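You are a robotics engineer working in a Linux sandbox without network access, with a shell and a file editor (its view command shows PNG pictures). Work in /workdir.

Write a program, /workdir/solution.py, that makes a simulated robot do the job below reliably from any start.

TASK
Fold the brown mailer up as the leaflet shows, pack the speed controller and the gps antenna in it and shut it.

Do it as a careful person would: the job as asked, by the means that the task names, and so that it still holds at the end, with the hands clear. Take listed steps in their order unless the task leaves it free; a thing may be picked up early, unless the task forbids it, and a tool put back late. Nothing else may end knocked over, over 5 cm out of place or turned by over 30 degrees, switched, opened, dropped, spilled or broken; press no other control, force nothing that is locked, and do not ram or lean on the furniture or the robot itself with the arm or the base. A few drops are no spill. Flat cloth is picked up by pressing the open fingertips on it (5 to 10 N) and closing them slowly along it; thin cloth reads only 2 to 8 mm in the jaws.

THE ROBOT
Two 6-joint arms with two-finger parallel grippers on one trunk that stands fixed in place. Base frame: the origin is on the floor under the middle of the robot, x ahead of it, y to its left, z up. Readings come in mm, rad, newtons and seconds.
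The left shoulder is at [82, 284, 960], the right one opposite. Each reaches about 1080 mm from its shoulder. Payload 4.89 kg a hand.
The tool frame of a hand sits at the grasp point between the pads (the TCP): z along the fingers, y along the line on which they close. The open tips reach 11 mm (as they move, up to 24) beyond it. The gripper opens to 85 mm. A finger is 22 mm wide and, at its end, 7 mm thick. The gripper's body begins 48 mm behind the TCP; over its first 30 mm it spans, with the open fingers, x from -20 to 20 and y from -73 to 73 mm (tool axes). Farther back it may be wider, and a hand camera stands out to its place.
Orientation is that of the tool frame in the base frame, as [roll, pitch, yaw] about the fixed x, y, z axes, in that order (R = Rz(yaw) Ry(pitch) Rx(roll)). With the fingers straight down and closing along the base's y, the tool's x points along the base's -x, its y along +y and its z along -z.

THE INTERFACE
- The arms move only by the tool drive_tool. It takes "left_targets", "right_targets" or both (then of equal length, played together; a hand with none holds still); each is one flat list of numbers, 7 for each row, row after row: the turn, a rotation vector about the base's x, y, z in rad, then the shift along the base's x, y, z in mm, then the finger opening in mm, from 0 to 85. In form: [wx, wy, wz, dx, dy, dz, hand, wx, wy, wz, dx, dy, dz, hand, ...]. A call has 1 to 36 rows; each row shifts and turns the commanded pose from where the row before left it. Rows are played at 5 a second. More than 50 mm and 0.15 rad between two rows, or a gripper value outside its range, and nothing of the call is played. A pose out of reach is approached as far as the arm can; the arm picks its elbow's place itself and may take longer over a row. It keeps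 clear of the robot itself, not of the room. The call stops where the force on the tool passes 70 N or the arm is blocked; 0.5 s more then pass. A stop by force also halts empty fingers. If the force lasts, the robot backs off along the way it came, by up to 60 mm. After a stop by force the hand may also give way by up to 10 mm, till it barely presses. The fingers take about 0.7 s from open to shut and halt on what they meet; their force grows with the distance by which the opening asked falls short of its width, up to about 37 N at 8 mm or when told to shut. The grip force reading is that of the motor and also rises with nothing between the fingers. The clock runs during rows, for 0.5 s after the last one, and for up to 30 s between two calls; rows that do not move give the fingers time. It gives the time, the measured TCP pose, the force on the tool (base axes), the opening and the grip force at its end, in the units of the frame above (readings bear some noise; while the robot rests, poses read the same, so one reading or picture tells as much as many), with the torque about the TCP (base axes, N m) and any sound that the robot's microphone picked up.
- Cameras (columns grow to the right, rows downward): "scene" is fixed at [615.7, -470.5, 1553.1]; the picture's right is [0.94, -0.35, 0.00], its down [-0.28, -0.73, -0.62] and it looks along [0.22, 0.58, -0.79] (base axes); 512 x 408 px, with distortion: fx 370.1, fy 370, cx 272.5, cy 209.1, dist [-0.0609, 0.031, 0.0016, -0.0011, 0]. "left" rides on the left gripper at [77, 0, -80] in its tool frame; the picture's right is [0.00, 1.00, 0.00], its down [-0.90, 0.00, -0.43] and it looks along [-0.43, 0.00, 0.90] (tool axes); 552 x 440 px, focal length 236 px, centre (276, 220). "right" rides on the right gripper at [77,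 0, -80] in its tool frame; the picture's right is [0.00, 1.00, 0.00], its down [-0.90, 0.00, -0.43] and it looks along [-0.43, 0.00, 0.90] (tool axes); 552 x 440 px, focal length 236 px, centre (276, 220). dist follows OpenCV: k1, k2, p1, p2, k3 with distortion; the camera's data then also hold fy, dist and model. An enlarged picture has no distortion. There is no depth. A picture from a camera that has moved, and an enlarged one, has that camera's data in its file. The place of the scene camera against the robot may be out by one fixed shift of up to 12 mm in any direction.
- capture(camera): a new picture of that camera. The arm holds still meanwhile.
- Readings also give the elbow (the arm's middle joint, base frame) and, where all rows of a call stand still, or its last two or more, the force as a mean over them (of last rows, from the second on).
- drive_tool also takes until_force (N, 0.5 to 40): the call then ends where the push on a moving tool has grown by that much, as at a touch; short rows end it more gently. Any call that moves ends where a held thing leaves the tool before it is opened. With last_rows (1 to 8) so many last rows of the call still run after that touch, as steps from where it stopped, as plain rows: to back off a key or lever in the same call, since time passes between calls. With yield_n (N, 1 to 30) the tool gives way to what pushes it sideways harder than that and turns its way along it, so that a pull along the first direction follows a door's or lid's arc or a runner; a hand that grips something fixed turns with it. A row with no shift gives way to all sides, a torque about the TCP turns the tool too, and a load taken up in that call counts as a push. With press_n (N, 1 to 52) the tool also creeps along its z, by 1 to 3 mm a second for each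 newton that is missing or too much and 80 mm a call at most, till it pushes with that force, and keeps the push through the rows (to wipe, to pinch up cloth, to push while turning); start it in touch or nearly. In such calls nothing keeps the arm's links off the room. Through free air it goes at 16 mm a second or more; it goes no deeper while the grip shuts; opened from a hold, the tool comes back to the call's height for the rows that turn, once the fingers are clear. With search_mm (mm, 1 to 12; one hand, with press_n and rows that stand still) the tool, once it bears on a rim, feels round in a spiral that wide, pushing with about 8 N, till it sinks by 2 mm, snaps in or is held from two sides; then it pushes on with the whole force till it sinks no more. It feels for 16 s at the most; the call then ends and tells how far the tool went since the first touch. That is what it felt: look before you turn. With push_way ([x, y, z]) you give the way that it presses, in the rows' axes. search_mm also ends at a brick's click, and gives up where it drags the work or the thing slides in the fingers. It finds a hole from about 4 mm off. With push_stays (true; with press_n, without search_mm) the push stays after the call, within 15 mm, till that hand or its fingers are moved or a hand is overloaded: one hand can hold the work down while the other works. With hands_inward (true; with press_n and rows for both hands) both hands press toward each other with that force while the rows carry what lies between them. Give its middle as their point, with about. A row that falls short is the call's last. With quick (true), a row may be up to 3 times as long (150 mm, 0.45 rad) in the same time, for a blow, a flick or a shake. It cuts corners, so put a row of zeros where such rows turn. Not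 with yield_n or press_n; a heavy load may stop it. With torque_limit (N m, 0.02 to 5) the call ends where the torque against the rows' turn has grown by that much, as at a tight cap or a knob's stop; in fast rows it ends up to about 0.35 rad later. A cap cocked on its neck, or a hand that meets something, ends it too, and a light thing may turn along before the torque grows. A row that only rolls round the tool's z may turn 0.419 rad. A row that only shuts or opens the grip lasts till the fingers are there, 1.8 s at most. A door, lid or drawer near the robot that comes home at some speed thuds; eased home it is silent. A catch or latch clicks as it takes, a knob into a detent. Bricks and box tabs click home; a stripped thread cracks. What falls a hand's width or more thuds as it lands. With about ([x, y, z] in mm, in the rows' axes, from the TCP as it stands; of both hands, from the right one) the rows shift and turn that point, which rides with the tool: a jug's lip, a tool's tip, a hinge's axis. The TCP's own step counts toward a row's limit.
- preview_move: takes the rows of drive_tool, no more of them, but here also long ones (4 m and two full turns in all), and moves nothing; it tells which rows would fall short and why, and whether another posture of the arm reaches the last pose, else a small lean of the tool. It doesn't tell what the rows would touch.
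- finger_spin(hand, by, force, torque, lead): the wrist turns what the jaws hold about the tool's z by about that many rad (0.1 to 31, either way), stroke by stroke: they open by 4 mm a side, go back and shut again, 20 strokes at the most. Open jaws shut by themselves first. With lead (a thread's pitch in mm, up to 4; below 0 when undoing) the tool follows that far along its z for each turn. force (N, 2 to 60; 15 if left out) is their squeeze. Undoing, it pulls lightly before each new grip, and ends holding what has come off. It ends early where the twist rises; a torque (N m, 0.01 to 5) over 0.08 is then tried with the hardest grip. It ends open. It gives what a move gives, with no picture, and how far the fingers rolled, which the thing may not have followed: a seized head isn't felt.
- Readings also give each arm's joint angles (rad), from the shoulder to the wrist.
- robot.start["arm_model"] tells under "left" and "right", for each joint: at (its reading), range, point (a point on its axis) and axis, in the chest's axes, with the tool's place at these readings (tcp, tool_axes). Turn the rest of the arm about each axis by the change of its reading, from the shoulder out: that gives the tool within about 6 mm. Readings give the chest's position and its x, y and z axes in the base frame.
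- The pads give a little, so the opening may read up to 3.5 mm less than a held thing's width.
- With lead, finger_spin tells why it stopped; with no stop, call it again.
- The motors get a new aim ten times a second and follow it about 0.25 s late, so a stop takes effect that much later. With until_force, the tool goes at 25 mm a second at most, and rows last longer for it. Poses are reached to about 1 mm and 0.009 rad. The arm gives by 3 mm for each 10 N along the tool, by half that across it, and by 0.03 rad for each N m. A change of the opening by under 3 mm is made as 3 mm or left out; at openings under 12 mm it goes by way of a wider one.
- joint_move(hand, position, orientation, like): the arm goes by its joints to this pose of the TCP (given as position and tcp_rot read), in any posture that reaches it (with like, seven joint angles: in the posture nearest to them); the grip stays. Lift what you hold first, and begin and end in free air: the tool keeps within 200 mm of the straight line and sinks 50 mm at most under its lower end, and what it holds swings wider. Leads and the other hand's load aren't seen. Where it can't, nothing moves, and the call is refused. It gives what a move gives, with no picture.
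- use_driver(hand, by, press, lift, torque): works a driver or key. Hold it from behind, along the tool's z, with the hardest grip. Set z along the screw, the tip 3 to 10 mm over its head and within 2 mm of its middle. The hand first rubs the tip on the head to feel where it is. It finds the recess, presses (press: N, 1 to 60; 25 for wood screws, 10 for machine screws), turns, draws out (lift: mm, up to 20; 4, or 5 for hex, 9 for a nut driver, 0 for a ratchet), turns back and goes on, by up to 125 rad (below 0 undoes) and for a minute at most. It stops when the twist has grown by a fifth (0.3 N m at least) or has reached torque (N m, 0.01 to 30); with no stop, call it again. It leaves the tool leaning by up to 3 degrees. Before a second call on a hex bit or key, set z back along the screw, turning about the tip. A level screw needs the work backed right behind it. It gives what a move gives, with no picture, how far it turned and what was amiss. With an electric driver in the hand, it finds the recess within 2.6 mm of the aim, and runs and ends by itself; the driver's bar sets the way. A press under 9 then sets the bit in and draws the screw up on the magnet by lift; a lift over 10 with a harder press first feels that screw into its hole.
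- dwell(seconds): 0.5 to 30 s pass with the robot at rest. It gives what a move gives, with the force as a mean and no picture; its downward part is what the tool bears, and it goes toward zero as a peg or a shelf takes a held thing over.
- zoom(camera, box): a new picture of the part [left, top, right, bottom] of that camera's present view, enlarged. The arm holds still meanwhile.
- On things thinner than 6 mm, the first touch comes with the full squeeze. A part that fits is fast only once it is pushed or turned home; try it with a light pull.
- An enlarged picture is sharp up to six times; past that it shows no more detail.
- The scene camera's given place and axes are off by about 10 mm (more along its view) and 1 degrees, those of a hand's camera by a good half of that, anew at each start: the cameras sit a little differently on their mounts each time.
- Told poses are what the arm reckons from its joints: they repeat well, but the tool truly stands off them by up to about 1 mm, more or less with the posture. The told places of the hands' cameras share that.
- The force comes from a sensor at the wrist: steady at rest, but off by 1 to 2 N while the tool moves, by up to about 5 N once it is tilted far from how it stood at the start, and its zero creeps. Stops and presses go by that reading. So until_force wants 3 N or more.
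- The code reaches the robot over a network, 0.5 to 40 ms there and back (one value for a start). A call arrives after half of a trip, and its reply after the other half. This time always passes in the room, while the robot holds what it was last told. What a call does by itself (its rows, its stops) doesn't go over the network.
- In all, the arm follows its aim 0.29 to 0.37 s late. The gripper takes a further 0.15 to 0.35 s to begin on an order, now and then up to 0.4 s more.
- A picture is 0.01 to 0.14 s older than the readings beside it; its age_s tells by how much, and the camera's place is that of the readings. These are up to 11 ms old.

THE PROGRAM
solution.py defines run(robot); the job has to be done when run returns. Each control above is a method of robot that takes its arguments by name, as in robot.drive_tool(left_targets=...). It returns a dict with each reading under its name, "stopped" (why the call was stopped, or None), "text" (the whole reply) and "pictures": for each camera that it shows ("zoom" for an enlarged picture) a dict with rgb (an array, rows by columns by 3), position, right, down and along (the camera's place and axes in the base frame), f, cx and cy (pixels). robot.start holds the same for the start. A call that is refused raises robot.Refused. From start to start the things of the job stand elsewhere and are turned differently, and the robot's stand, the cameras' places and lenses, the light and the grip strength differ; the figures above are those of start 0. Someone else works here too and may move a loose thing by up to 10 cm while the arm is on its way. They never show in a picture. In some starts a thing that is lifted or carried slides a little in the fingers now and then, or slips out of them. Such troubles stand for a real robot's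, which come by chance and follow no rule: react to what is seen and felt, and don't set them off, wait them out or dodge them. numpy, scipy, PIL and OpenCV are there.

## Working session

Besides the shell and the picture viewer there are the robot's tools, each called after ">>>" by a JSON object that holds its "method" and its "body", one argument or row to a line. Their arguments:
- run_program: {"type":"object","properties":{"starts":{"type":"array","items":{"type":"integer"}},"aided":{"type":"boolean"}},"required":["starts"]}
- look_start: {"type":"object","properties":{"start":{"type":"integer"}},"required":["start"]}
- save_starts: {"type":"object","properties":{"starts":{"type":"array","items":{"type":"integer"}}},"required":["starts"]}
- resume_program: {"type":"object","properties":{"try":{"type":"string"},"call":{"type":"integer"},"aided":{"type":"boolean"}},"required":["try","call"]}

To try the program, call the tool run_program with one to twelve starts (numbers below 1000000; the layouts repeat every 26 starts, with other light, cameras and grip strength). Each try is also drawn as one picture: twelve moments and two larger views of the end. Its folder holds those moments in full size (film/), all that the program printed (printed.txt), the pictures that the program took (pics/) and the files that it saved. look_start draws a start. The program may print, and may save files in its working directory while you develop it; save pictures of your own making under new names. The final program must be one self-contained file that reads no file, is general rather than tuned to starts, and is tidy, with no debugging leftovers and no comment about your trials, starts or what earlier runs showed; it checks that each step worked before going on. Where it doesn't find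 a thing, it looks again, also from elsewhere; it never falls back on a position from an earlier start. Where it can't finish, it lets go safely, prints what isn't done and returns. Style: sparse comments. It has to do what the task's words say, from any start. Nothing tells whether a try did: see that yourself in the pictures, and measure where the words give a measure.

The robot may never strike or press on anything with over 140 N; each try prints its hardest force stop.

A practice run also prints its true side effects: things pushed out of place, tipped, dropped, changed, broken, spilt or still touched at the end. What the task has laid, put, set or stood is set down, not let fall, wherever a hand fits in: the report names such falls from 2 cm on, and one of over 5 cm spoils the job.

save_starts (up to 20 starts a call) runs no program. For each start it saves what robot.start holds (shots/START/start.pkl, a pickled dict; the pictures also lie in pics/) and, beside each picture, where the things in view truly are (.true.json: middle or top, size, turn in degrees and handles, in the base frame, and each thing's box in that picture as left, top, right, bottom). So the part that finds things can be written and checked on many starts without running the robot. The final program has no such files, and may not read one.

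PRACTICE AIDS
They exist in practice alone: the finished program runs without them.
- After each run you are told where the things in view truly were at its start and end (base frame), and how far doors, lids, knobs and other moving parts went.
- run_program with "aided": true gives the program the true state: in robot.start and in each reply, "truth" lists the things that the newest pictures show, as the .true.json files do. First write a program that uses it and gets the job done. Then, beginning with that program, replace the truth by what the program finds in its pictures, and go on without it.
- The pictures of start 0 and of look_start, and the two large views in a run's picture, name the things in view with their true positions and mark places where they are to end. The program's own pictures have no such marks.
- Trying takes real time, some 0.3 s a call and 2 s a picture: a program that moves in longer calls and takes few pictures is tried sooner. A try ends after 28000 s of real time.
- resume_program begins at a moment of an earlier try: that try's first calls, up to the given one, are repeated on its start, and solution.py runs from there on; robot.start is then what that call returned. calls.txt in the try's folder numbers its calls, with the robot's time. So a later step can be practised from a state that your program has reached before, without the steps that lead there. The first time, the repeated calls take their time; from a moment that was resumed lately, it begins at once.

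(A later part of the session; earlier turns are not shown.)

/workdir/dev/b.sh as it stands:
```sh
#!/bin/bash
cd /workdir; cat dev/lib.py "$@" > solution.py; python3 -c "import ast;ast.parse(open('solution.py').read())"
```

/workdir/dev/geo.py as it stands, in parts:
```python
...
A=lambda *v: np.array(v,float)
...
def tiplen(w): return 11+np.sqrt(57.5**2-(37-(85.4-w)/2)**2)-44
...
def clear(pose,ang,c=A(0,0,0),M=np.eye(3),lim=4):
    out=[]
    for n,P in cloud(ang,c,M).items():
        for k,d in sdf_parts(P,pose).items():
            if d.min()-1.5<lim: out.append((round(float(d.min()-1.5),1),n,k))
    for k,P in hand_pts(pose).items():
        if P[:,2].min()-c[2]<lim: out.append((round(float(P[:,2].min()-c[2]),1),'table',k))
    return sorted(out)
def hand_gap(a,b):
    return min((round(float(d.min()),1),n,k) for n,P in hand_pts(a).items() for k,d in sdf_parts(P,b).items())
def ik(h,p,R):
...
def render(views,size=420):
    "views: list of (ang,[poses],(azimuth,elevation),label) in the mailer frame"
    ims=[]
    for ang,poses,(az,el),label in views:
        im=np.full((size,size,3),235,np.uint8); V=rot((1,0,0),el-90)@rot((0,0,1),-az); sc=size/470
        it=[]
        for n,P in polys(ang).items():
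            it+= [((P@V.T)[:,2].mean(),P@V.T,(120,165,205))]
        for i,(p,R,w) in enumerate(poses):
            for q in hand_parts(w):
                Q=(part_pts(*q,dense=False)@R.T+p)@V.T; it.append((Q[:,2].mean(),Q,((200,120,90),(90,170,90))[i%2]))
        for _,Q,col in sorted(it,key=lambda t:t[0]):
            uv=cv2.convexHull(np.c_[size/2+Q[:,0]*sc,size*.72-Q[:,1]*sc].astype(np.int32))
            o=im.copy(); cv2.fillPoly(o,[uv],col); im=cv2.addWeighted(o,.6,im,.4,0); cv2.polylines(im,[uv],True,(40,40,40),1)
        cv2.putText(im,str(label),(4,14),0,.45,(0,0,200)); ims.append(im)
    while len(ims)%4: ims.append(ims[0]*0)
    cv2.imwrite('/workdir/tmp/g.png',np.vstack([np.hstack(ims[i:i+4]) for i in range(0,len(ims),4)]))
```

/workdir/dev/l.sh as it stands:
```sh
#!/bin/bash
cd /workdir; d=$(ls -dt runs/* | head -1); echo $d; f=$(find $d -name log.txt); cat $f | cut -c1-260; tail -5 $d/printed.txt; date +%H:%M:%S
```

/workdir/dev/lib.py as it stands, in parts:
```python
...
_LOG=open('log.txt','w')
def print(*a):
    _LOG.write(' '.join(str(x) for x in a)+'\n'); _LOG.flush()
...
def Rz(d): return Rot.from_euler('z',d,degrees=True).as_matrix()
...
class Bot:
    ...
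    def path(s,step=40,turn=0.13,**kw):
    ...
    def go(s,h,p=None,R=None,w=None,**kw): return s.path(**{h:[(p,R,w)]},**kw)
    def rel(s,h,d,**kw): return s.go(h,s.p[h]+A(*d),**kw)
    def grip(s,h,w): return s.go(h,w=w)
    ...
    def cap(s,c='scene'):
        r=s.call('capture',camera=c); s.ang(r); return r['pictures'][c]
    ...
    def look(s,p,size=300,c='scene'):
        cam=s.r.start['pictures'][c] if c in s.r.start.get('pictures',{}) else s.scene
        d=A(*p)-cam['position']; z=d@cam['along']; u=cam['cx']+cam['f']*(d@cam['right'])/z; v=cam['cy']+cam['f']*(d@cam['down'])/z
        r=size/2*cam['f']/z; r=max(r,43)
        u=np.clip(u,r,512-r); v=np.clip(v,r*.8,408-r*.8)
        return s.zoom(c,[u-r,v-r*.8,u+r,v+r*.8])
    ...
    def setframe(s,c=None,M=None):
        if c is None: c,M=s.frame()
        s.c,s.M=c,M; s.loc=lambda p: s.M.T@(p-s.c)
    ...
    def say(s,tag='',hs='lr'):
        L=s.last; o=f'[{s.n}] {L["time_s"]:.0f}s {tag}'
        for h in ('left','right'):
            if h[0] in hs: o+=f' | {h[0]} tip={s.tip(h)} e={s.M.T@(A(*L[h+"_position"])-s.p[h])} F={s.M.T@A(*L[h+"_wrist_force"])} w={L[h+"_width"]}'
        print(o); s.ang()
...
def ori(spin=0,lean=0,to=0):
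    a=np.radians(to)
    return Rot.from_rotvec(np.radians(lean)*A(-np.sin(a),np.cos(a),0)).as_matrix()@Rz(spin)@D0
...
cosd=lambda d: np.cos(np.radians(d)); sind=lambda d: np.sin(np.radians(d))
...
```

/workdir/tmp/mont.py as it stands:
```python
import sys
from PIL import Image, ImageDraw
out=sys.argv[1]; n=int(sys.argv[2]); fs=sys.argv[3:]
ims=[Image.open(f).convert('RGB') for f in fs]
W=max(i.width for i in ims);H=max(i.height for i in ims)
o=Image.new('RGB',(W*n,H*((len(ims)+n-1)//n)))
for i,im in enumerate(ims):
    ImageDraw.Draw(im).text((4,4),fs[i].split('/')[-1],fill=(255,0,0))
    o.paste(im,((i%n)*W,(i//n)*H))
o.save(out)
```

```bash
cd /workdir
cat > dev/mo.py <<'EOF'
def L(tip,spin=0,lean=0,to=0,w=0,off=(0,0,0)):
    R=ori(spin,lean,to); return (A(*tip)-R@(A(0,0,tiplen(w))+A(*off)),R,w)
def swing(pose,pt,axis,deg,up=0):
    Q=Rot.from_rotvec(np.radians(deg)*A(*axis)).as_matrix(); pt=A(*pt)
    return (pt+Q@(pose[0]-pt)+A(0,0,up),Q@pose[1],pose[2])
def fw(s,a=90,r=22,w=0,up=0,x=40,lean=25,back=0):
    return swing(L((s*x,-51.5,1.5+r),90*s,lean,90-90*s,w,off=(0,0,back)),(0,-51.5,1.5),(-1,0,0),a-90,up)
def ear(s,f,lam):
    "sweep of the ear on side s of wall f that leans out by lam"
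    out=[]
    for phi,rho,h,az in ((-35,36,60,-10),(-35,36,20,-10),(0,32,20,-5),(30,30,20,0),(60,30,20,5),(90,30,20,10),(115,32,19,15),(135,33,17,20),(150,34,15,25)):
        n=rho*sind(phi); x=80+rho*cosd(phi)
        y=51.5+h*sind(lam)-n*cosd(lam); z=1.5+h*cosd(lam)+n*sind(lam)
        to=-f*az
        out.append(L((s*x,f*y,max(z,12)),0,45,to if s>0 else 180-to))
    return out
EOF
cat > dev/e9.py <<'EOF'
def run(robot):
    b=Bot(robot); b.scene=b.cap(); b.setframe(); E=630
    W=lambda q:(b.c+b.M@q[0],b.M@q[1],q[2])
    def mv(h,*q,**k): return b.mv(h,*[W(x) for x in q],**k)
    mv('right',fw(1,0,28,14,lean=0,x=25),fw(1,0,26,14)); b.say('slid','r'); b.setframe()
    mv('right',fw(1,0,26,14),fw(1,0,26,0),fw(1,0,26,0)); b.say('regrip','r')
    mv('right',*[fw(1,a,26,up=1) for a in range(5,91,5)]); b.say('90','r')
    b.setframe(A(E+62,0,740),Rz(-90))
    mv('right',fw(1,90,26,up=1),*[fw(1,a,26,up=1) for a in range(95,141,5)]); b.say('140','r')
    mv('right',*[fw(1,a,26,up=1) for a in range(135,89,-5)],fw(1,90,26)); b.say('90','r'); b.look(b.c,300)
    for f,lam in ((1,28),(-1,0)):
        S=ear(-1,f,lam)
        mv('left',L((-200,f*60,130),0,45,180),L((-135,f*80,60),0,45,180),S[1]); b.say('start')
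        for q in S[2:]: mv('left',q); b.say('ear','l')
        b.look(b.c,300); b.cap('left')
        p,R,w=S[-1]
        mv('left',(p+A(0,-f*8,0),R,w),(p+A(0,-f*8,0)-90*R[:,2],R,w)); b.say('out','l')
    mv('left',L((-260,0,130),0,45,180))
    mv('right',*[swing(fw(1,90,26),(-83.3,0,1.5),(0,-1,0),a,1) for a in range(5,61,5)]); b.say('roll','r'); b.look(b.c,300)
    mv('right',*[swing(fw(1,90,26),(-83.3,0,1.5),(0,-1,0),a,1) for a in range(55,-1,-5)],fw(1,90,26)); b.say('back','r'); b.look(b.c,300); b.cap('left')
EOF
cat > tmp/c.py <<'EOF'
import sys; sys.path.insert(0,'/workdir/dev')
import os; os.chdir('/workdir/tmp')
src=open('/workdir/dev/lib.py').read().replace('def print(','def _print(')+open('/workdir/dev/mo.py').read()
exec(src)
from geo import *
EOF
cat > tmp/t.py <<'EOF'
exec(open('/workdir/tmp/c.py').read())
H=fw(1,90,26)
for f,lam in ((1,28),(-1,0)):
    for q,phi in zip(ear(-1,f,lam),(0,0,25,55,90,115,140,160,175)):
        ang={'FW':90,'BW':62,('lbe' if f>0 else 'lfe'):phi}
        print(f,phi,clear(q,ang,lim=3),hand_gap(q,H), (ik('left',A(692,0,740)+Rz(-90)@q[0],Rz(-90)@q[1]) or [None])[0])
for a in (0,45,90,120,130,140): print(a,clear(fw(1,a,26),{'FW':a,'BW':62},lim=2), (ik('right',A(692,0,740)+Rz(-90)@fw(1,a,26)[0],Rz(-90)@fw(1,a,26)[1]) or [None])[0])
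for a in (20,40,60,80):
    q=swing(H,(-83.3,0,1.5),(0,-1,0),a,1); print(a,(ik('right',A(692,0,740)+Rz(-90)@q[0],Rz(-90)@q[1]) or [None])[0])
EOF
python3 tmp/t.py
```

```text
Traceback (most recent call last):
  File "/workdir/tmp/t.py", line 4, in <module>
    for q,phi in zip(ear(-1,f,lam),(0,0,25,55,90,115,140,160,175)):
                     ~~~^^^^^^^^^^
TypeError: 'list' object is not callable
```

```bash
cd /workdir; sed -i 's/^from geo import \*/from geo import clear,hand_gap,ik,render,polys,cloud,frames/' tmp/c.py; python3 tmp/t.py
```

```text
1 0 [(-1.6, 'lw', 'foll-'), (-0.9, 'lw', 'coup-')] (188.3, 'pad-', 'foll-') [-0.   0.9  1.2  2.   0.8 -0.1]
1 0 [(-0.5, 'lbe', 'pad-'), (0.9, 'lbe', 'back-'), (1.2, 'lw', 'coup-'), (2.4, 'lbe', 'pad+')] (176.4, 'pad-', 'pad-') [-0.   0.9  1.3  2.1  0.8 -0.1]
1 25 [(-1.6, 'lbe', 'back-'), (-1.0, 'lbe', 'pad-')] (166.7, 'pad-', 'pad-') [-0.   0.9  1.5  2.2  0.8 -0.1]
1 55 [(0.5, 'lbe', 'pad-'), (0.6, 'lbe', 'back-')] (153.9, 'pad-', 'pad-') [-0.   0.8  1.6  2.4  0.8 -0. ]
1 90 [] (139.2, 'pad-', 'pad-') [0.  0.8 1.7 2.5 0.8 0. ]
1 115 [] (124.3, 'pad-', 'pad-') [0.  0.8 1.7 2.7 0.8 0.1]
1 140 [] (113.1, 'pad-', 'pad-') [0.1 0.8 1.7 2.8 0.8 0.2]
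1 160 [] (104.0, 'coup-', 'plug') [0.1 0.8 1.7 3.  0.9 0.2]
1 175 [] (96.6, 'coup-', 'plug') [0.1 0.9 1.7 3.1 0.9 0.3]
-1 0 [] (139.4, 'pad-', 'pad+') [-0.   0.6  2.   2.8  0.8  0. ]
-1 0 [] (135.0, 'pad-', 'pad+') [-0.   0.7  2.   2.9  0.8  0. ]
-1 25 [(0.6, 'lfe', 'pad-'), (2.2, 'lfe', 'pad+')] (136.8, 'pad-', 'pad+') [-0.   0.7  1.9  2.7  0.8  0. ]
-1 55 [(0.9, 'lfe', 'pad-')] (131.0, 'pad-', 'pad-') [-0.   0.7  1.8  2.6  0.8 -0. ]
-1 90 [] (120.6, 'pad-', 'pad-') [ 0.   0.7  1.8  2.4  0.8 -0. ]
-1 115 [] (106.2, 'pad-', 'pad-') [ 0.   0.8  1.7  2.3  0.8 -0. ]
-1 140 [(1.7, 'lfe', 'pad-')] (92.9, 'pad-', 'pad-') [ 0.1  0.8  1.6  2.2  0.8 -0. ]
-1 160 [(1.7, 'lfe', 'pad-'), (3.0, 'lfe', 'pad+')] (82.9, 'pad-', 'pad-') [ 0.1  0.8  1.5  2.1  0.8 -0. ]
-1 175 [(2.5, 'lfe', 'pad+'), (2.8, 'lfe', 'pad-')] (76.0, 'back-', 'pad-') [ 0.1  0.8  1.5  2.   0.8 -0. ]
0 [(-60.6, 'table', 'coup+'), (-60.2, 'table', 'drv+'), (-40.5, 'table', 'body'), (-37.5, 'table', 'cyl'), (-29.4, 'table', 'foll+'), (-23.5, 'table', 'palm'), (-17.5, 'table', 'inner+'), (-16.5, 'table', 'plug'), (-14.5, 'table', 'cam'), (-11.9, 'table', 'back+'), (-5.7, 'table', 'pad+'), (-5.5, 'table', 'stalk'), (-1.5, 'FW', 'pad+'), (-1.5, 'FW', 'pad-'), (0.2, 'FW', 'inner+'), (0.2, 'FW', 'inner-'), (1.5, 'table', 'pad-')] [ 0.4  1.4  1.8  4.8  1.5 -1.6]
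45 [(-1.5, 'FW', 'pad+'), (-1.5, 'FW', 'pad-'), (0.2, 'FW', 'inner+'), (0.2, 'FW', 'inner-')] [ 0.3  0.8  2.1  3.8  1.4 -1.3]
90 [(-1.5, 'FW', 'pad+'), (-1.5, 'FW', 'pad-'), (0.2, 'FW', 'inner+'), (0.2, 'FW', 'inner-')] [ 0.2  0.7  1.7  2.5  1.1 -1.3]
120 [(-1.5, 'FW', 'pad+'), (-1.5, 'FW', 'pad-'), (0.2, 'FW', 'inner+'), (0.2, 'FW', 'inner-')] [ 0.2  0.9  1.3  1.7  1.1 -1.4]
130 [(-1.5, 'FW', 'pad+'), (-1.5, 'FW', 'pad-'), (0.2, 'FW', 'inner+'), (0.2, 'FW', 'inner-')] [ 0.2  1.   1.   1.4  1.  -1.4]
140 [(-23.5, 'rw', 'cyl'), (-8.9, 'rw', 'body'), (-8.3, 'LID', 'body'), (-6.7, 'BW', 'drv-'), (-6.0, 'BW', 'coup-'), (-5.7, 'rbe', 'drv-'), (-5.0, 'rbe', 'coup-'), (-1.5, 'FW', 'pad+'), (-1.5, 'FW', 'pad-'), (0.1, 'LID', 'plug'), (0.2, 'FW', 'inner+'), (0.2, 'FW', 'inner-'), (0.6, 'BW', 'body'), (1.5, 'rbe', 'body')] [ 0.2  1.1  0.8  1.1  1.  -1.4]
20 [ 0.4  0.7  1.5  2.2  1.5 -1.2]
40 [ 0.5  0.8  1.2  1.8  1.8 -1. ]
60 [ 0.7  1.   0.7  1.3  2.  -0.8]
80 None
```

```bash
cd /workdir; sed -i 's/range(95,141,5)\]); b.say/range(95,136,5)]); b.say/; s/range(135,89,-5)/range(130,89,-5)/' dev/e9.py; dev/b.sh dev/mo.py dev/e9.py; sed -n 48,54p runs/016_start21/calls.txt | cut -c1-150
```

```text
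48 78.7 s drive_tool
49 86.5 s drive_tool
50 89.0 s drive_tool
51 90.6 s drive_tool
52 92.4 s drive_tool
53 97.9 s drive_tool
54 98.7 s drive_tool
```

>>> {"method": "resume_program", "body": {
  "try": "016_start21",
  "call": 51,
  "aided": true
}}

```text
start 21: the program ran to its end; ended at 130 s after 35 calls; force stops 0; side effects: rp mailer front is still touched; picture: runs/017_start21/film.png
truly, at the start (base frame, mm): brown mailer middle [763.0, -111.0, 741.0], turned -99.0 degrees; speed controller middle [878.0, 175.0, 748.0], turned -142.0 degrees; brown mailer inside top [767.0, -112.0, 743.0], turned -99.0 degrees; gps antenna middle [714.0, -391.0, 748.0], turned 34.0 degrees
truly, at the end (base frame, mm): brown mailer middle [692.0, -10.0, 744.0], turned -90.0 degrees; speed controller middle [880.0, 178.0, 748.0], turned -141.0 degrees; brown mailer inside top [696.0, -10.0, 745.0], turned -90.0 degrees; gps antenna middle [714.0, -391.0, 748.0], turned 34.0 degrees; brown mailer front wall middle [640.0, -10.0, 774.0], turned to 88.0 degrees (shut 90.0, open 0.0); brown mailer right front ear middle [640.0, -113.0, 773.0], turned to -1.2 degrees (shut 90.0, open 0.0); brown mailer right outer wall middle [692.0, -123.0, 744.0], turned to 0.7 degrees (shut 90.0, open 0.0); brown mailer right wall top middle [692.0, -156.0, 744.0], turned to 0.0 degrees (shut 90.0, open 0.0); brown mailer left front ear middle [662.0, 73.0, 774.0], turned to 81.2 degrees (shut 90.0, open 0.0); brown mailer back wall middle [759.0, -9.0, 767.0], turned to 59.7 degrees (shut 90.0, open 0.0); brown mailer right back ear middle [759.0, -112.0, 765.0], turned to 0.2 degrees (shut 90.0, open 0.0); brown mailer right inner wall middle [693.0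, -188.0, 744.0], turned to 0.0 degrees (shut 90.0, open 0.0); brown mailer left inner wall middle [692.0, 161.0, 779.0], turned to 1.1 degrees (shut 90.0, open 0.0); brown mailer left back ear middle [739.0, 76.0, 777.0], turned to 75.3 degrees (shut 90.0, open 0.0); brown mailer left outer wall middle [691.0, 101.0, 754.0], turned to 21.0 degrees (shut 90.0, open 0.0); brown mailer lid middle [801.0, -9.0, 834.0], turned to -0.1 degrees (shut 90.0, open 0.0)
truly, parts that move: brown mailer front wall turns from 90 (shut) to 0 (open) degrees: 0.2 at the start, -0.5 to 133 on the way, 88 at the end; brown mailer back wall turns from 90 (shut) to 0 (open) degrees: 0 at the start, -0.1 to 139 on the way, 59.7 at the end; brown mailer right outer wall turns from 90 (shut) to 0 (open) degrees: 0.1 at the start, -0.6 to 1.6 on the way, 0.7 at the end; brown mailer left outer wall turns from 90 (shut) to 0 (open) degrees: 0.1 at the start, -0.9 to 50.1 on the way, 21 at the end; brown mailer right front ear turns from 90 (shut) to 0 (open) degrees: 0 at the start, -1.3 to 0.1 on the way, -1.2 at the end; brown mailer left front ear turns from 90 (shut) to 0 (open) degrees: 0.2 at the start, 0.2 to 160.3 on the way, 81.2 at the end; brown mailer right back ear turns from 90 (shut) to 0 (open) degrees: 0 at the start, -4.1 to 0.2 on the way, 0.2 at the end; brown mailer left back ear turns from 90 (shut) to 0 (open) degrees: 0.3 at the start, -3.6 to 149.5 on the way, 75.3 at the end
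```

```bash
cd /workdir; dev/l.sh
```

```text
runs/017_start21
      ([662.0, -5.0, 742.0], -88.0, 0) BW=60 ?
  NOTE 2 right hand out of reach, approached as far as the arm can: row 4 (row 4: joint 4 at its end (1 is at the shoulder); short by 3.0 mm and 0.035 rad)
[2] 92s slid | r tip=[ 30.4 -77.    1.8] e=[0. 0. 0.] F=[-3.9 -2.2 -0.4] w=14.0
      ([662.0, -5.0, 741.0], -88.0, 0) BW=60 ?
  NOTE 3 right hand out of reach, approached as far as the arm can: row 1 (row 1: joint 4 at its end (1 is at the shoulder); short by 8.0 mm and 0.122 rad)
[3] 93s regrip | r tip=[ 30.5 -75.7   1.7] e=[0. 0. 0.] F=[-3.9 -1.4 -0.3] w=14.0
      ([662.0, -5.0, 741.0], -88.0, 0) BW=60 ?
  NOTE 4 right hand out of reach, approached as far as the arm can: row 1 (row 1: joint 4 at its end (1 is at the shoulder); short by 5.0 mm and 0.07 rad)
[4] 94s 90 | r tip=[ 31.4 -75.    2.2] e=[0. 0. 0.] F=[-3.3 -1.9 -0.4] w=2.9
      ([662.0, -6.0, 742.0], -88.0, 0) FW=2 BW=60 ?
[5] 99s 140 | r tip=[ 40.2 -33.6  22.2] e=[ 0.2 -0.3  1.4] F=[ 2.5 -0.3  1.9] w=2.9
      ([694.0, -10.0, 745.0], -91.0, 2) rfe=-1 FW=133 row=1 BW=61 ?
[6] 102s 90 | r tip=[ 39.8 -51.8  28.4] e=[-0.1 -0.1  1.1] F=[0.2 0.5 1.7] w=2.9
      ([691.0, -9.0, 745.0], -90.0, 2) rfe=-1 FW=89 row=2 BW=61 ?
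      ([691.0, -9.0, 745.0], -90.0, 2) rfe=-1 FW=89 row=2 BW=61 ?
[8] 105s start | l tip=[-109.4   79.8   12.4] e=[0.1 0.7 0.4] F=[-1.4 -0.2 -2.1] w=0.0 | r tip=[ 39.9 -51.7  28.4] e=[-0.   0.   1.1] F=[-0.1  0.2  1.5] w=2.9
      ([692.0, -10.0, 744.0], -90.0, 2) rfe=-1 FW=88 row=1 BW=61 lbe=1 ?
[9] 106s ear | l tip=[-111.8   61.7   19.2] e=[0.2 0.8 0. ] F=[-1.4  0.3 -2.6] w=0.0
      ([691.0, -9.0, 744.0], -89.0, 2) rfe=-1 FW=88 row=1 BW=71 lbe=12 ?
[10] 107s ear | l tip=[-105.9   48.8   26.8] e=[0.1 1.2 0.6] F=[-2.3  0.1 -3.7] w=0.0
      ([691.0, -10.0, 745.0], -89.0, 1) rfe=-1 FW=89 row=1 BW=72 lbe=34 ?
[11] 108s ear | l tip=[-95.2  38.4  31.9] e=[-0.2  0.3  0.5] F=[-2.9  0.3 -3.3] w=0.0
      ([691.0, -10.0, 744.0], -89.0, 1) rfe=-1 FW=89 row=1 BW=72 lbe=58 ?
[12] 108s ear | l tip=[-80.5  34.8  34.2] e=[-0.4  0.5  1. ] F=[-3.  -0.1 -2.6] w=0.0
      ([691.0, -10.0, 744.0], -90.0, 2) rfe=-1 FW=88 row=1 BW=71 lbe=82 ?
[13] 109s ear | l tip=[-66.5  35.6  32.5] e=[-0.1  0.8  0.6] F=[-4.  -0.9 -1.2] w=0.0
      ([692.0, -11.0, 744.0], -90.0, 2) rfe=-1 FW=88 row=1 BW=71 lbe=107 ?
[14] 110s ear | l tip=[-56.5  39.3  28.2] e=[0.1 0.4 0.7] F=[-3.9 -1.1 -1.5] w=0.0
      ([692.0, -11.0, 744.0], -90.0, 2) rfe=-1 FW=88 row=1 BW=66 lbe=134 ?
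[15] 111s ear | l tip=[-50.6  43.9  23.1] e=[-0.1  0.4  0.4] F=[-3.7 -0.8 -2.3] w=0.0
      ([692.0, -11.0, 744.0], -90.0, 2) rfe=-1 FW=88 row=1 BW=58 lbe=150 ?
      ([692.0, -11.0, 744.0], -90.0, 2) rfe=-1 FW=88 row=1 BW=58 lbe=150 ?
      ([692.0, -11.0, 744.0], -90.0, 2) rfe=-1 FW=88 row=1 BW=57 lbe=150 ?
[18] 113s out | l tip=[-107.6    9.3   86.1] e=[ 0.6  0.7 -0.3] F=[-2.3 -0.1 -2.4] w=0.0
      ([692.0, -10.0, 744.0], -90.0, 2) rfe=-1 FW=88 row=1 BW=57 lbe=76 ?
[19] 115s start | l tip=[-109.   -72.3   22.1] e=[0.5 0.  0.7] F=[-2.1 -0.6 -2.4] w=0.0 | r tip=[ 40.  -51.5  28.7] e=[0.1 0.2 1.4] F=[-0.3  0.6  0.9] w=2.9
      ([692.0, -10.0, 744.0], -90.0, 2) rfe=-1 FW=88 row=1 BW=58 lbe=76 ?
[20] 116s ear | l tip=[-111.5  -51.9   21.3] e=[ 0.5 -0.4 -0.2] F=[-1.5 -1.9 -3. ] w=0.0
      ([692.0, -10.0, 744.0], -90.0, 2) rfe=-1 FW=88 row=1 lfe=15 BW=58 lbe=76 ?
[21] 116s ear | l tip=[-106.1  -36.9   21.4] e=[-0.1 -0.4 -0.1] F=[-2.5 -1.8 -2.3] w=0.0
      ([692.0, -10.0, 744.0], -90.0, 2) rfe=-1 FW=88 row=1 lfe=38 BW=58 lbe=76 ?
[22] 118s ear | l tip=[-94.6 -25.4  22.1] e=[0.4 0.  0.6] F=[-2.6 -1.6 -1.9] w=0.0
      ([692.0, -11.0, 744.0], -90.0, 2) rfe=-1 FW=88 row=1 lfe=61 BW=58 lbe=76 ?
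[23] 118s ear | l tip=[-80.1 -21.4  22. ] e=[-0.   0.1  0.6] F=[-2.5 -1.  -2.8] w=0.0
      ([692.0, -10.0, 744.0], -90.0, 2) rfe=-1 FW=88 row=1 lfe=82 BW=58 lbe=76 ?
[24] 119s ear | l tip=[-66.9 -22.4  21.4] e=[-0.4  0.2  0.9] F=[-3.2 -0.5 -2.6] w=0.0
      ([692.0, -10.0, 744.0], -90.0, 2) rfe=-1 FW=88 row=1 lfe=107 BW=58 lbe=76 ?
[25] 120s ear | l tip=[-56.6 -28.   18.9] e=[0.1 0.1 0.5] F=[-2.8 -0.1 -2.3] w=0.0
      ([691.0, -10.0, 744.0], -89.0, 2) rfe=-1 FW=88 row=1 lfe=139 BW=58 lbe=76 ?
[26] 121s ear | l tip=[-50.3 -33.9  17.1] e=[0.2 0.6 0.6] F=[-1.9  0.8 -2.8] w=0.0
      ([691.0, -10.0, 744.0], -89.0, 2) rfe=-1 FW=88 row=1 lfe=160 BW=58 lbe=76 ?
      ([691.0, -10.0, 744.0], -89.0, 2) rfe=-1 FW=88 row=1 lfe=160 BW=58 lbe=76 ?
      ([691.0, -10.0, 744.0], -89.0, 2) rfe=-1 FW=88 row=1 lfe=160 BW=58 lbe=76 ?
[29] 122s out | l tip=[-107.8    0.5   81. ] e=[0.4 0.1 0.8] F=[-1.2 -0.6 -3.3] w=0.0
      ([692.0, -10.0, 744.0], -90.0, 2) rfe=-1 FW=88 row=1 lfe=82 BW=58 lbe=76 ?
[31] 127s roll | r tip=[-44.4 -51.7 123.7] e=[-0.2 -0.1  1.6] F=[ 1.2 -1.1 -2.6] w=2.9
      ([691.0, 37.0, 825.0], -90.0, 59) rfe=-1 FW=87 row=1 lfe=84 low=50 BW=58 lwt=5 lbe=75 ?
      ([691.0, 37.0, 825.0], -90.0, 59) rfe=-1 FW=87 row=1 lfe=84 low=50 BW=58 lwt=5 lbe=75 ?
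[33] 130s back | r tip=[ 40.2 -51.6  28.7] e=[ 0.2 -0.   1.4] F=[-0.2  1.   2. ] w=2.9
      ([692.0, -10.0, 744.0], -90.0, 2) rfe=-1 FW=88 row=1 lfe=81 low=21 BW=60 liw=1 lbe=75 ?lwt
      ([692.0, -10.0, 744.0], -90.0, 2) rfe=-1 FW=88 row=1 lfe=81 low=21 BW=60 liw=1 lbe=75 ?lwt
      ([692.0, -10.0, 744.0], -90.0, 2) rfe=-1 FW=88 row=1 lfe=81 low=21 BW=60 liw=1 lbe=75 ?lwt
14:57:03
```

```bash
cd /workdir; ls runs/017_start21/pics/*.png; python3 tmp/mont.py tmp/a.png 3 $(ls runs/017_start21/pics/*.png | tail -7)
```

```text
runs/017_start21/pics/070_scene.png
runs/017_start21/pics/077_zoom.png
runs/017_start21/pics/088_zoom.png
runs/017_start21/pics/089_left.png
runs/017_start21/pics/100_zoom.png
runs/017_start21/pics/101_left.png
runs/017_start21/pics/106_zoom.png
runs/017_start21/pics/108_zoom.png
runs/017_start21/pics/109_left.png
```

View /workdir/tmp/a.png

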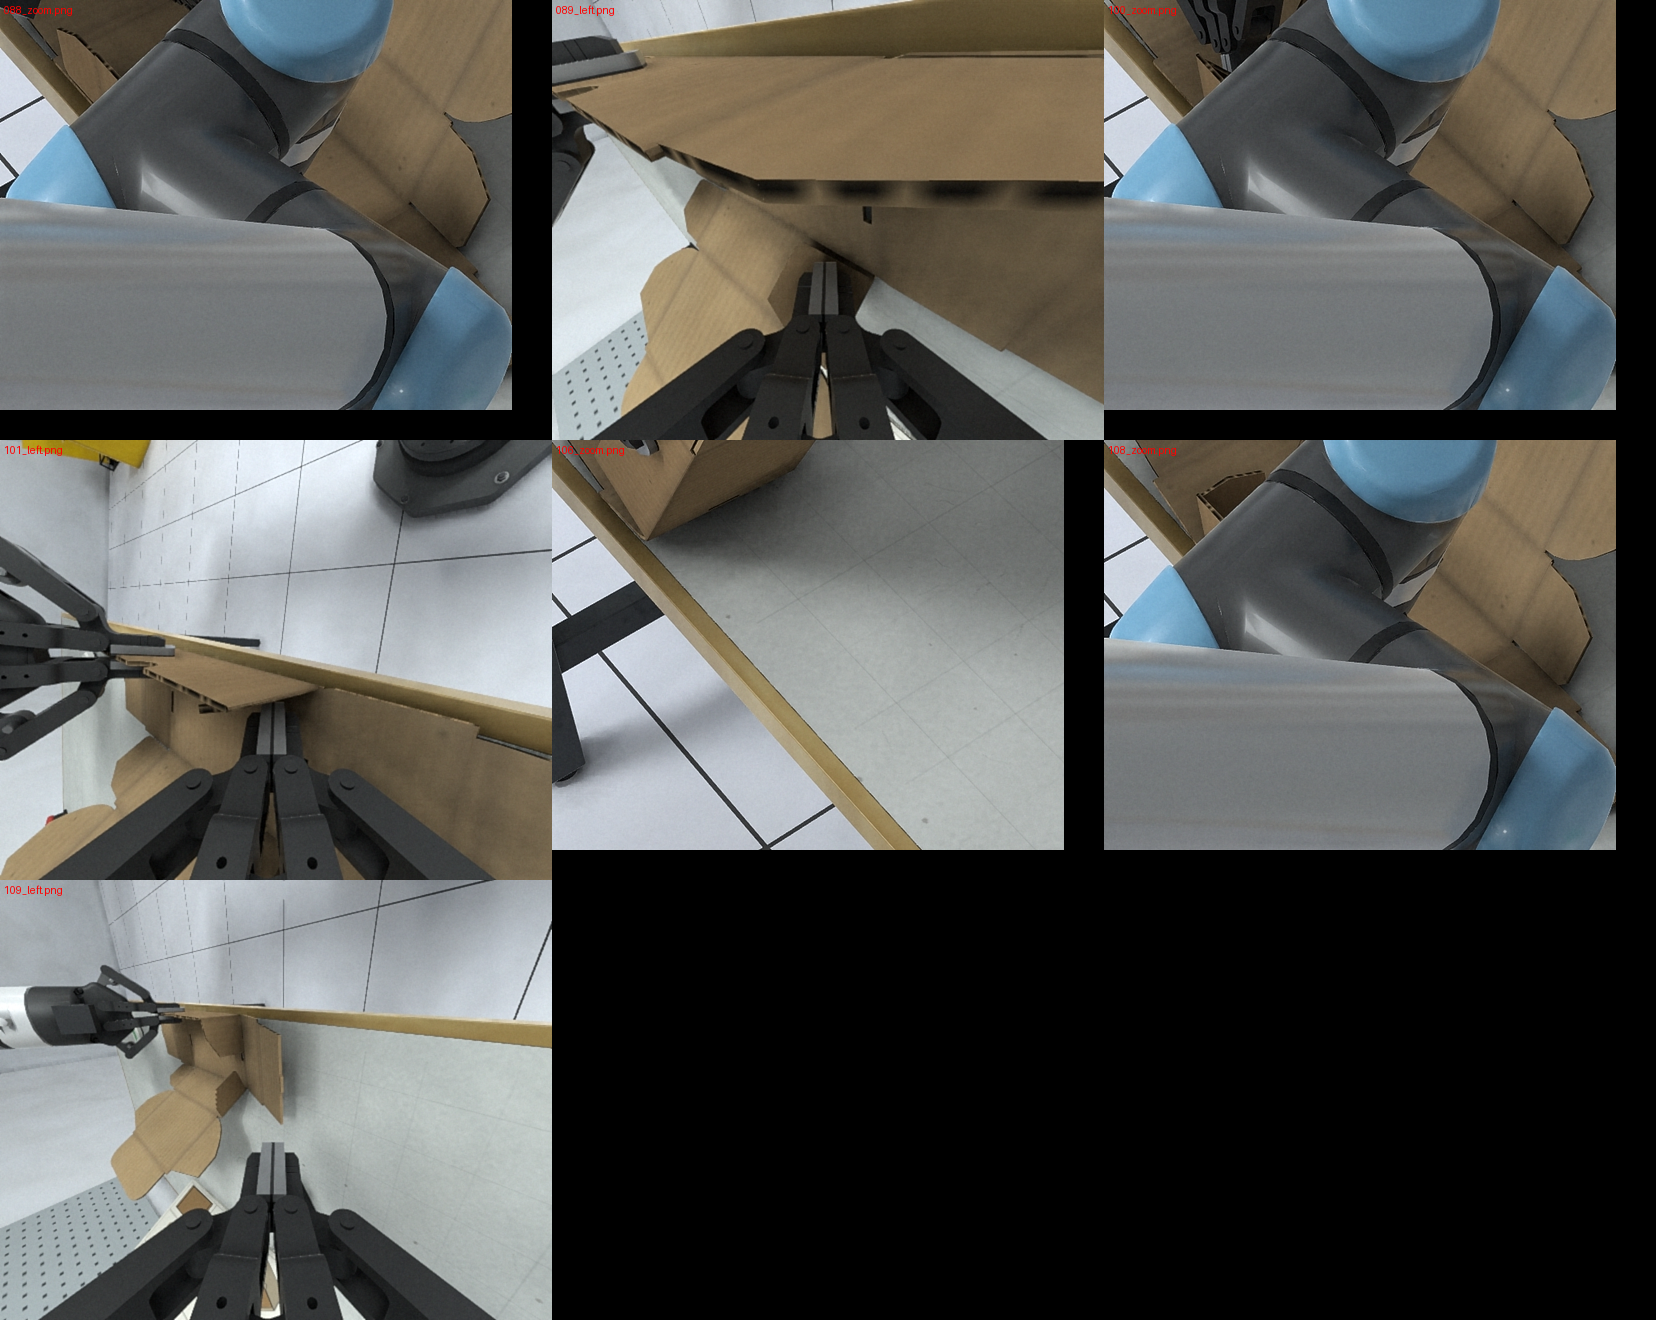

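```bash
cd /workdir; cat >> dev/mo.py <<'EOF'
def F(s,x,z,lean,w,y=0):
    "pose by the inner finger's pad tip"
    return L((s*x,y,z),0,lean,90-90*s,w,off=(0,s*w/2,0))
def sidewall(s):
    up=[F(s,240,45,58,0),F(s,215,27,58,0),F(s,188,27,58,0)]
    up+=[F(s,83.3+103*cosd(a)+9*sind(a),1.5+103*sind(a)-9*cosd(a),l,0) for a,l in ((30,55),(45,50),(60,45),(75,35),(90,25))]
    over=[F(s,75,100,20,10),F(s,58,92,10,35),F(s,47,78,0,60),F(s,44,64,0,60),F(s,43,45,0,60),F(s,47,30,0,52),F(s,55,22,0,40),F(s,64,20,0,28),F(s,70,20,0,19),F(s,74,20,0,12),F(s,77,20,0,6)]
    return up,over
EOF
cat > dev/e10.py <<'EOF'
def run(robot):
    b=Bot(robot); b.scene=b.cap(); b.setframe(); E=630
    W=lambda q:(b.c+b.M@q[0],b.M@q[1],q[2])
    def mv(h,*q,**k): return b.mv(h,*[W(x) for x in q],**k)
    b.c=b.c+A(0,0,2)
    up,over=sidewall(-1)
    mv('left',*up[:3]); b.say('under','l')
    for q in up[3:]: mv('left',q); b.say('up','l')
    b.cap('left')
    for q in over: mv('left',q); b.say('over','lr')
    b.cap('left')
    mv('left',F(-1,60,20,0,40),F(-1,60,20,0,40)); b.say('open','l')
    mv('left',F(-1,60,120,0,40),F(-1,130,120,30,40)); b.say('out','l'); b.cap('left'); b.cap('right')
EOF
cat > tmp/t.py <<'EOF'
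exec(open('/workdir/tmp/c.py').read())
H=fw(1,90,26,x=30)
up,over=sidewall(-1)
for q,a in zip(up,(21,21,21,30,45,60,75,90)): print(a,clear(q,{'FW':90,'BW':60,'lfe':85,'lbe':85,'low':a},lim=2),hand_gap(q,H))
for q,a in zip(over,(20,45,70,90,115,135,150,165,172,178,180)): print(a,clear(q,{'FW':90,'BW':70,'lfe':90,'lbe':90,'low':90,'lwt':a/2,'liw':a/2},lim=2),hand_gap(q,H))
EOF
python3 tmp/t.py;  dev/b.sh dev/mo.py dev/e10.py; tail -3 runs/017_start21/calls.txt
```

```text
21 [] (259.1, 'pad-', 'pad-')
21 [] (233.6, 'pad-', 'pad-')
21 [(-4.1, 'liw', 'back-')] (206.9, 'pad-', 'pad-')
30 [(-2.8, 'liw', 'back-'), (-1.3, 'liw', 'pad-')] (196.7, 'pad-', 'pad-')
45 [(-4.6, 'liw', 'back-'), (0.5, 'liw', 'pad-')] (185.6, 'pad-', 'pad-')
60 [(-3.2, 'liw', 'back-'), (1.0, 'liw', 'pad-')] (166.5, 'back-', 'plug')
75 [(-2.4, 'liw', 'back-'), (1.0, 'liw', 'pad-')] (138.4, 'back-', 'plug')
90 [(-1.3, 'liw', 'back-'), (1.1, 'liw', 'pad-')] (106.3, 'foll-', 'plug')
20 [(-1.4, 'liw', 'back-'), (-1.4, 'liw', 'pad-')] (84.2, 'foll-', 'plug')
45 [(-1.9, 'liw', 'pad-'), (-1.5, 'liw', 'back-')] (57.7, 'coup-', 'plug')
70 [(-2.6, 'liw', 'pad-'), (0.8, 'liw', 'back-')] (38.0, 'coup-', 'plug')
90 [(-2.7, 'liw', 'pad-')] (34.1, 'coup-', 'plug')
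115 [(-3.3, 'liw', 'pad-')] (31.4, 'coup-', 'plug')
135 [(-2.7, 'liw', 'pad-')] (35.8, 'coup-', 'plug')
150 [(-2.2, 'liw', 'pad-')] (43.3, 'coup-', 'plug')
165 [(0.5, 'liw', 'pad-')] (49.0, 'coup-', 'plug')
172 [(-0.6, 'liw', 'pad-')] (52.3, 'drv-', 'plug')
178 [(-0.3, 'liw', 'pad-'), (1.2, 'low', 'pad+')] (54.5, 'drv-', 'plug')
180 [(-1.9, 'liw', 'pad-'), (-1.8, 'low', 'pad+'), (0.2, 'liw', 'inner-'), (0.2, 'lwt', 'inner-'), (0.3, 'low', 'inner+'), (0.3, 'lwt', 'inner+'), (1.5, 'lbe', 'pad+'), (1.5, 'lbe', 'pad-'), (1.5, 'lfe', 'pad+'), (1.5, 'lfe', 'pad-'), (1.5, 'lwt', 'pad+'), (1.5, 'lwt', 'pad-')] (56.2, 'drv-', 'plug')
84 130.3 s drive_tool
85 130.3 s zoom
86 130.4 s capture
```

>>> {"method": "resume_program", "body": {
  "try": "017_start21",
  "call": 84,
  "aided": true
}}

```text
start 21: the program ran to its end; ended at 156 s after 24 calls; force stops 0; side effects: rp mailer front is still touched; picture: runs/018_start21/film.png
truly, at the start (base frame, mm): brown mailer middle [763.0, -111.0, 741.0], turned -99.0 degrees; speed controller middle [878.0, 175.0, 748.0], turned -142.0 degrees; brown mailer inside top [767.0, -112.0, 743.0], turned -99.0 degrees; gps antenna middle [714.0, -391.0, 748.0], turned 34.0 degrees
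truly, at the end (base frame, mm): brown mailer middle [692.0, -10.0, 744.0], turned -90.0 degrees; speed controller middle [880.0, 178.0, 748.0], turned -141.0 degrees; brown mailer inside top [696.0, -10.0, 745.0], turned -90.0 degrees; gps antenna middle [714.0, -391.0, 748.0], turned 34.0 degrees; brown mailer front wall middle [640.0, -10.0, 774.0], turned to 88.0 degrees (shut 90.0, open 0.0); brown mailer right front ear middle [640.0, -112.0, 773.0], turned to -1.2 degrees (shut 90.0, open 0.0); brown mailer left wall top middle [693.0, 112.0, 793.0], turned to 34.2 degrees (shut 90.0, open 0.0); brown mailer left inner wall middle [694.0, 87.0, 809.0], turned to 67.8 degrees (shut 90.0, open 0.0); brown mailer right outer wall middle [692.0, -123.0, 744.0], turned to 0.7 degrees (shut 90.0, open 0.0); brown mailer left outer wall middle [692.0, 93.0, 767.0], turned to 49.9 degrees (shut 90.0, open 0.0); brown mailer left front ear middle [662.0, 72.0, 774.0], turned to 84.4 degrees (shut 90.0, open 0.0); brown mailer right wall top middle [692.0, -155.0, 744.0], turned to 0.0 degrees (shut 90.0, open 0.0); brown mailer back wall middle [758.0, -9.0, 767.0], turned to 61.5 degrees (shut 90.0, open 0.0); brown mailer left back ear middle [738.0, 76.0, 777.0], turned to 75.9 degrees (shut 90.0, open 0.0); brown mailer left lid wing middle [798.0, 84.0, 836.0], turned to 0.2 degrees (shut 90.0, open 0.0); brown mailer right back ear middle [758.0, -112.0, 766.0], turned to 0.2 degrees (shut 90.0, open 0.0)
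truly, parts that move: brown mailer front wall turns from 90 (shut) to 0 (open) degrees: -0.4 at the start, -0.4 to 133 on the way, 88 at the end; brown mailer right front ear turns from 90 (shut) to 0 (open) degrees: 0.1 at the start, -1.3 to 0.1 on the way, -1.2 at the end; brown mailer right outer wall turns from 90 (shut) to 0 (open) degrees: 0.4 at the start, 0.4 to 1.6 on the way, 0.7 at the end; brown mailer left front ear turns from 90 (shut) to 0 (open) degrees: 0.2 at the start, 0.2 to 160.3 on the way, 84.4 at the end; brown mailer back wall turns from 90 (shut) to 0 (open) degrees: 60 at the start, 57.4 to 71.8 on the way, 61.5 at the end; brown mailer right wall top turns from 90 (shut) to 0 (open) degrees: 0 at the start, 0 to 0 on the way, 0 at the end; brown mailer left outer wall turns from 90 (shut) to 0 (open) degrees: 0.2 at the start, -0 to 90.5 on the way, 49.9 at the end; brown mailer right back ear turns from 90 (shut) to 0 (open) degrees: 0.2 at the start, 0.2 to 0.2 on the way, 0.2 at the end
```

```bash
cd /workdir; dev/l.sh
```

```text
runs/018_start21
      ([692.0, -10.0, 744.0], -90.0, 2) rfe=-1 FW=88 row=1 lfe=81 low=21 BW=60 liw=1 lbe=75 ?
[2] 132s under | l tip=[-188.    -0.2   26.8] e=[ 0.  -0.2 -0.2] F=[-3.  -0.8 -3.3] w=0.0
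      ([691.0, -10.0, 743.0], -90.0, 2) rfe=-1 FW=88 row=1 lfe=81 low=22 BW=60 lwt=1 liw=1 lbe=75 ?
[3] 133s up | l tip=[-177.7   -0.4   45.9] e=[-0.8 -0.5  0.6] F=[-2.5 -0.9 -3.4] w=0.0
      ([692.0, -10.0, 744.0], -90.0, 2) rfe=-1 FW=88 row=1 lfe=81 low=31 BW=60 lwt=2 liw=2 lbe=75 ?
[4] 134s up | l tip=[-162.9   -0.7   68.3] e=[-0.5 -0.7  0.3] F=[-2.3 -0.3 -3.1] w=0.0
      ([692.0, -10.0, 744.0], -90.0, 2) rfe=-1 FW=88 row=1 lfe=83 low=42 BW=60 lwt=4 liw=4 lbe=75 ?
[5] 135s up | l tip=[-142.8    0.2   86. ] e=[-0.3  0.2 -0.2] F=[-2.5 -0.8 -3.1] w=0.0
      ([692.0, -10.0, 744.0], -90.0, 2) rfe=-1 FW=88 row=1 lfe=85 low=55 BW=60 lwt=6 liw=5 lbe=75 ?
[6] 136s up | l tip=[-119.3    0.1   98.8] e=[-0.7  0.1  0.1] F=[-2.6 -1.2 -3.1] w=0.0
      ([692.0, -10.0, 744.0], -90.0, 2) rfe=-1 FW=88 row=1 lfe=87 low=69 BW=60 lwt=6 liw=5 lbe=77 ?
[7] 137s up | l tip=[-92.7  -0.4 105.1] e=[-0.5 -0.3  0.6] F=[-2.1 -0.7 -1.8] w=0.0
      ([692.0, -10.0, 744.0], -90.0, 2) rfe=-1 FW=88 row=1 lfe=89 low=84 BW=60 lwt=6 liw=5 lbe=86 ?
      ([692.0, -10.0, 744.0], -90.0, 2) rfe=-1 FW=88 row=1 lfe=89 low=84 BW=60 lwt=6 liw=5 lbe=86 ?
[9] 138s over | l tip=[-79.9  -0.5  98.8] e=[-0.3 -0.6  0.5] F=[-2.2  0.  -0.6] w=9.9 | r tip=[ 30.2 -51.5  26.4] e=[ 0.2 -0.1 -0.4] F=[ 1.4 -0.7  0.6] w=2.9
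      ([692.0, -10.0, 743.0], -90.0, 2) rfe=-1 FW=88 row=1 lfe=90 low=90 BW=60 lwt=11 liw=9 lbe=90 ?
[10] 139s over | l tip=[-75.4  -0.6  89.6] e=[-0.2 -0.6  0.6] F=[-2.7 -0.2  0.5] w=34.8 | r tip=[ 30.3 -51.5  26.5] e=[ 0.3 -0.1 -0.3] F=[0.4 0.1 0.2] w=2.9
      ([692.0, -10.0, 743.0], -90.0, 2) rfe=-1 FW=88 row=1 lfe=90 low=90 BW=60 lwt=31 liw=13 lbe=90 ?
[11] 140s over | l tip=[-76.7  -0.4  79. ] e=[ 0.2 -0.4  1. ] F=[-0.7 -1.2  1.4] w=60.1 | r tip=[ 30.  -51.4  26.6] e=[ 0.   0.  -0.2] F=[-0.9  0.4  1. ] w=2.9
      ([692.0, -10.0, 743.0], -90.0, 2) rfe=-1 FW=88 row=1 lfe=90 low=90 BW=60 lwt=53 liw=16 lbe=92 ?
[12] 141s over | l tip=[-74.3  -0.8  65.2] e=[-0.4 -0.8  1.2] F=[-0.8 -0.8  2.3] w=60.1 | r tip=[ 30.1 -51.4  26.3] e=[ 0.1 -0.  -0.5] F=[-0.9  0.1  0.7] w=2.9
      ([692.0, -10.0, 743.0], -90.0, 2) rfe=-1 FW=88 row=1 lfe=90 low=90 BW=60 lwt=64 liw=26 lbe=92 ?
[13] 142s over | l tip=[-72.8  -0.6  46.7] e=[ 0.1 -0.7  1.7] F=[-0.3 -0.2  2.8] w=60.1 | r tip=[ 30.1 -51.9  26.3] e=[ 0.1 -0.4 -0.5] F=[ 0.5 -0.2 -0.1] w=2.9
      ([692.0, -10.0, 743.0], -90.0, 2) rfe=-1 FW=88 row=1 lfe=90 low=90 BW=60 lwt=66 liw=50 lbe=94 ?
[14] 143s over | l tip=[-73.2   0.   30.7] e=[-0.3  0.   0.6] F=[ 0.6 -1.   1.5] w=52.5 | r tip=[ 29.9 -51.5  26.6] e=[-0.1 -0.1 -0.2] F=[-0.9  0.7  0.7] w=2.9
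      ([692.0, -10.0, 743.0], -90.0, 2) rfe=-1 FW=88 row=1 lfe=89 low=88 BW=60 lwt=66 liw=72 lbe=90 ?
[15] 145s over | l tip=[-74.8  -0.5  22.7] e=[-0.  -0.5  0.6] F=[ 1.6 -0.3  0.9] w=40.8 | r tip=[ 29.5 -51.8  26.6] e=[-0.4 -0.3 -0.2] F=[-2.8  0.7  0.9] w=3.1
      ([692.0, -9.0, 743.0], -90.0, 2) rfe=-1 FW=88 row=1 lfe=89 low=89 BW=60 lwt=62 liw=89 lbe=90 ?
[16] 146s over | l tip=[-77.2  -0.4  20.3] e=[ 0.5 -0.4  0.3] F=[ 4.  -1.  -0.2] w=28.3 | r tip=[ 28.5 -51.5  26.9] e=[-1.3  0.   0. ] F=[-4.9  0.8  2. ] w=3.1
      ([692.0, -8.0, 744.0], -89.0, 2) rfe=-1 FW=88 row=1 lfe=89 low=89 BW=60 lwt=58 liw=102 lbe=90 ?
[17] 148s over | l tip=[-77.6  -0.5  19.8] e=[ 1.8 -0.5 -0.3] F=[ 6.2 -1.6  0.1] w=20.8 | r tip=[ 27.9 -51.3  26.9] e=[-1.9  0.2  0. ] F=[-6.3  1.2  1.6] w=3.1
      ([692.0, -7.0, 744.0], -89.0, 2) rfe=-1 FW=88 row=1 lfe=89 low=89 BW=61 lwt=56 liw=109 lbe=89 ?
[18] 150s over | l tip=[-78.9  -0.5  20.2] e=[ 1.  -0.6  0.1] F=[ 5.4 -1.1  0.2] w=16.9 | r tip=[ 28.3 -51.3  26.9] e=[-1.5  0.2  0. ] F=[-5.6  0.9  1.5] w=3.1
      ([692.0, -7.0, 744.0], -89.0, 2) rfe=-1 FW=88 row=1 lfe=89 low=90 BW=61 lwt=55 liw=114 lbe=90 ?
[19] 152s over | l tip=[-79.8  -0.1  19.8] e=[-0.  -0.2 -0.1] F=[-0.  -0.4 -0.1] w=10.4 | r tip=[ 30.1 -51.2  26.9] e=[0.3 0.2 0. ] F=[-0.8  0.9  2.2] w=3.1
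      ([692.0, -9.0, 744.0], -90.0, 2) rfe=-1 FW=88 row=1 lfe=90 low=90 BW=61 lwt=55 liw=122 lbe=90 ?
      ([692.0, -9.0, 744.0], -90.0, 2) rfe=-1 FW=88 row=1 lfe=90 low=90 BW=61 lwt=55 liw=122 lbe=90 ?
[21] 153s open | l tip=[-80.2  -0.3  20.3] e=[-0.3 -0.2  0.3] F=[ 0.8 -0.1  0.7] w=40.0
      ([691.0, -10.0, 743.0], -89.0, 2) rfe=-1 FW=88 row=1 lfe=89 low=89 BW=62 lwt=45 liw=113 lbe=89 ?
[22] 156s out | l tip=[-147.2    0.2  110.7] e=[-0.   0.1  0.6] F=[-1.7 -0.7 -1.8] w=39.5
      ([692.0, -10.0, 744.0], -90.0, 2) rfe=-1 FW=88 row=1 lfe=84 low=50 BW=62 lwt=34 liw=68 lbe=76 ?
      ([692.0, -10.0, 744.0], -90.0, 2) rfe=-1 FW=88 row=1 lfe=84 low=50 BW=62 lwt=34 liw=68 lbe=76 ?
      ([692.0, -10.0, 744.0], -90.0, 2) rfe=-1 FW=88 row=1 lfe=84 low=50 BW=62 lwt=34 liw=68 lbe=76 ?
15:00:49
```

```bash
cd /workdir
cat > dev/e11.py <<'EOF'
def run(robot):
    b=Bot(robot); b.scene=b.cap(); b.setframe(); E=630
    W=lambda q:(b.c+b.M@q[0],b.M@q[1],q[2])
    def mv(h,*q,**k): return b.mv(h,*[W(x) for x in q],**k)
    b.c=b.c+A(0,0,2)
    b.w['left']=6; b.w['right']=0
    for i in range(3): b.rel('left',(0,0,-4)); b.say('down')
    b.rel('left',(0,0,9)); b.say('up')
    b.grip('right',25); b.go('right',b.p['right']-80*b.R['right'][:,2]); b.say('off')
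    Q=lambda x,y,z:L((x,y,z),0,60,0)
    mv('right',Q(160,-60,130),Q(200,40,80),Q(200,115,35),Q(50,115,35)); b.say('behind')
    for y in (90,80,72,67,63): mv('right',Q(50,y,38)); b.say('push')
    for w in (14,6): b.grip('left',w); b.say('w')
    for i in range(3): b.rel('left',(0,0,-4)); b.say('down')
    b.rel('left',(0,0,9)); b.say('up')
    b.grip('left',30); b.say('open')
    mv('right',Q(50,115,35)); b.say('away'); b.cap('left')
EOF
dev/b.sh dev/mo.py dev/e11.py; sed -n 100,106p runs/018_start21/calls.txt
```

```text
100 146.2 s drive_tool
101 147.7 s drive_tool
102 149.5 s drive_tool
103 151.5 s drive_tool
104 151.6 s capture
105 153.2 s drive_tool
106 155.7 s drive_tool
```

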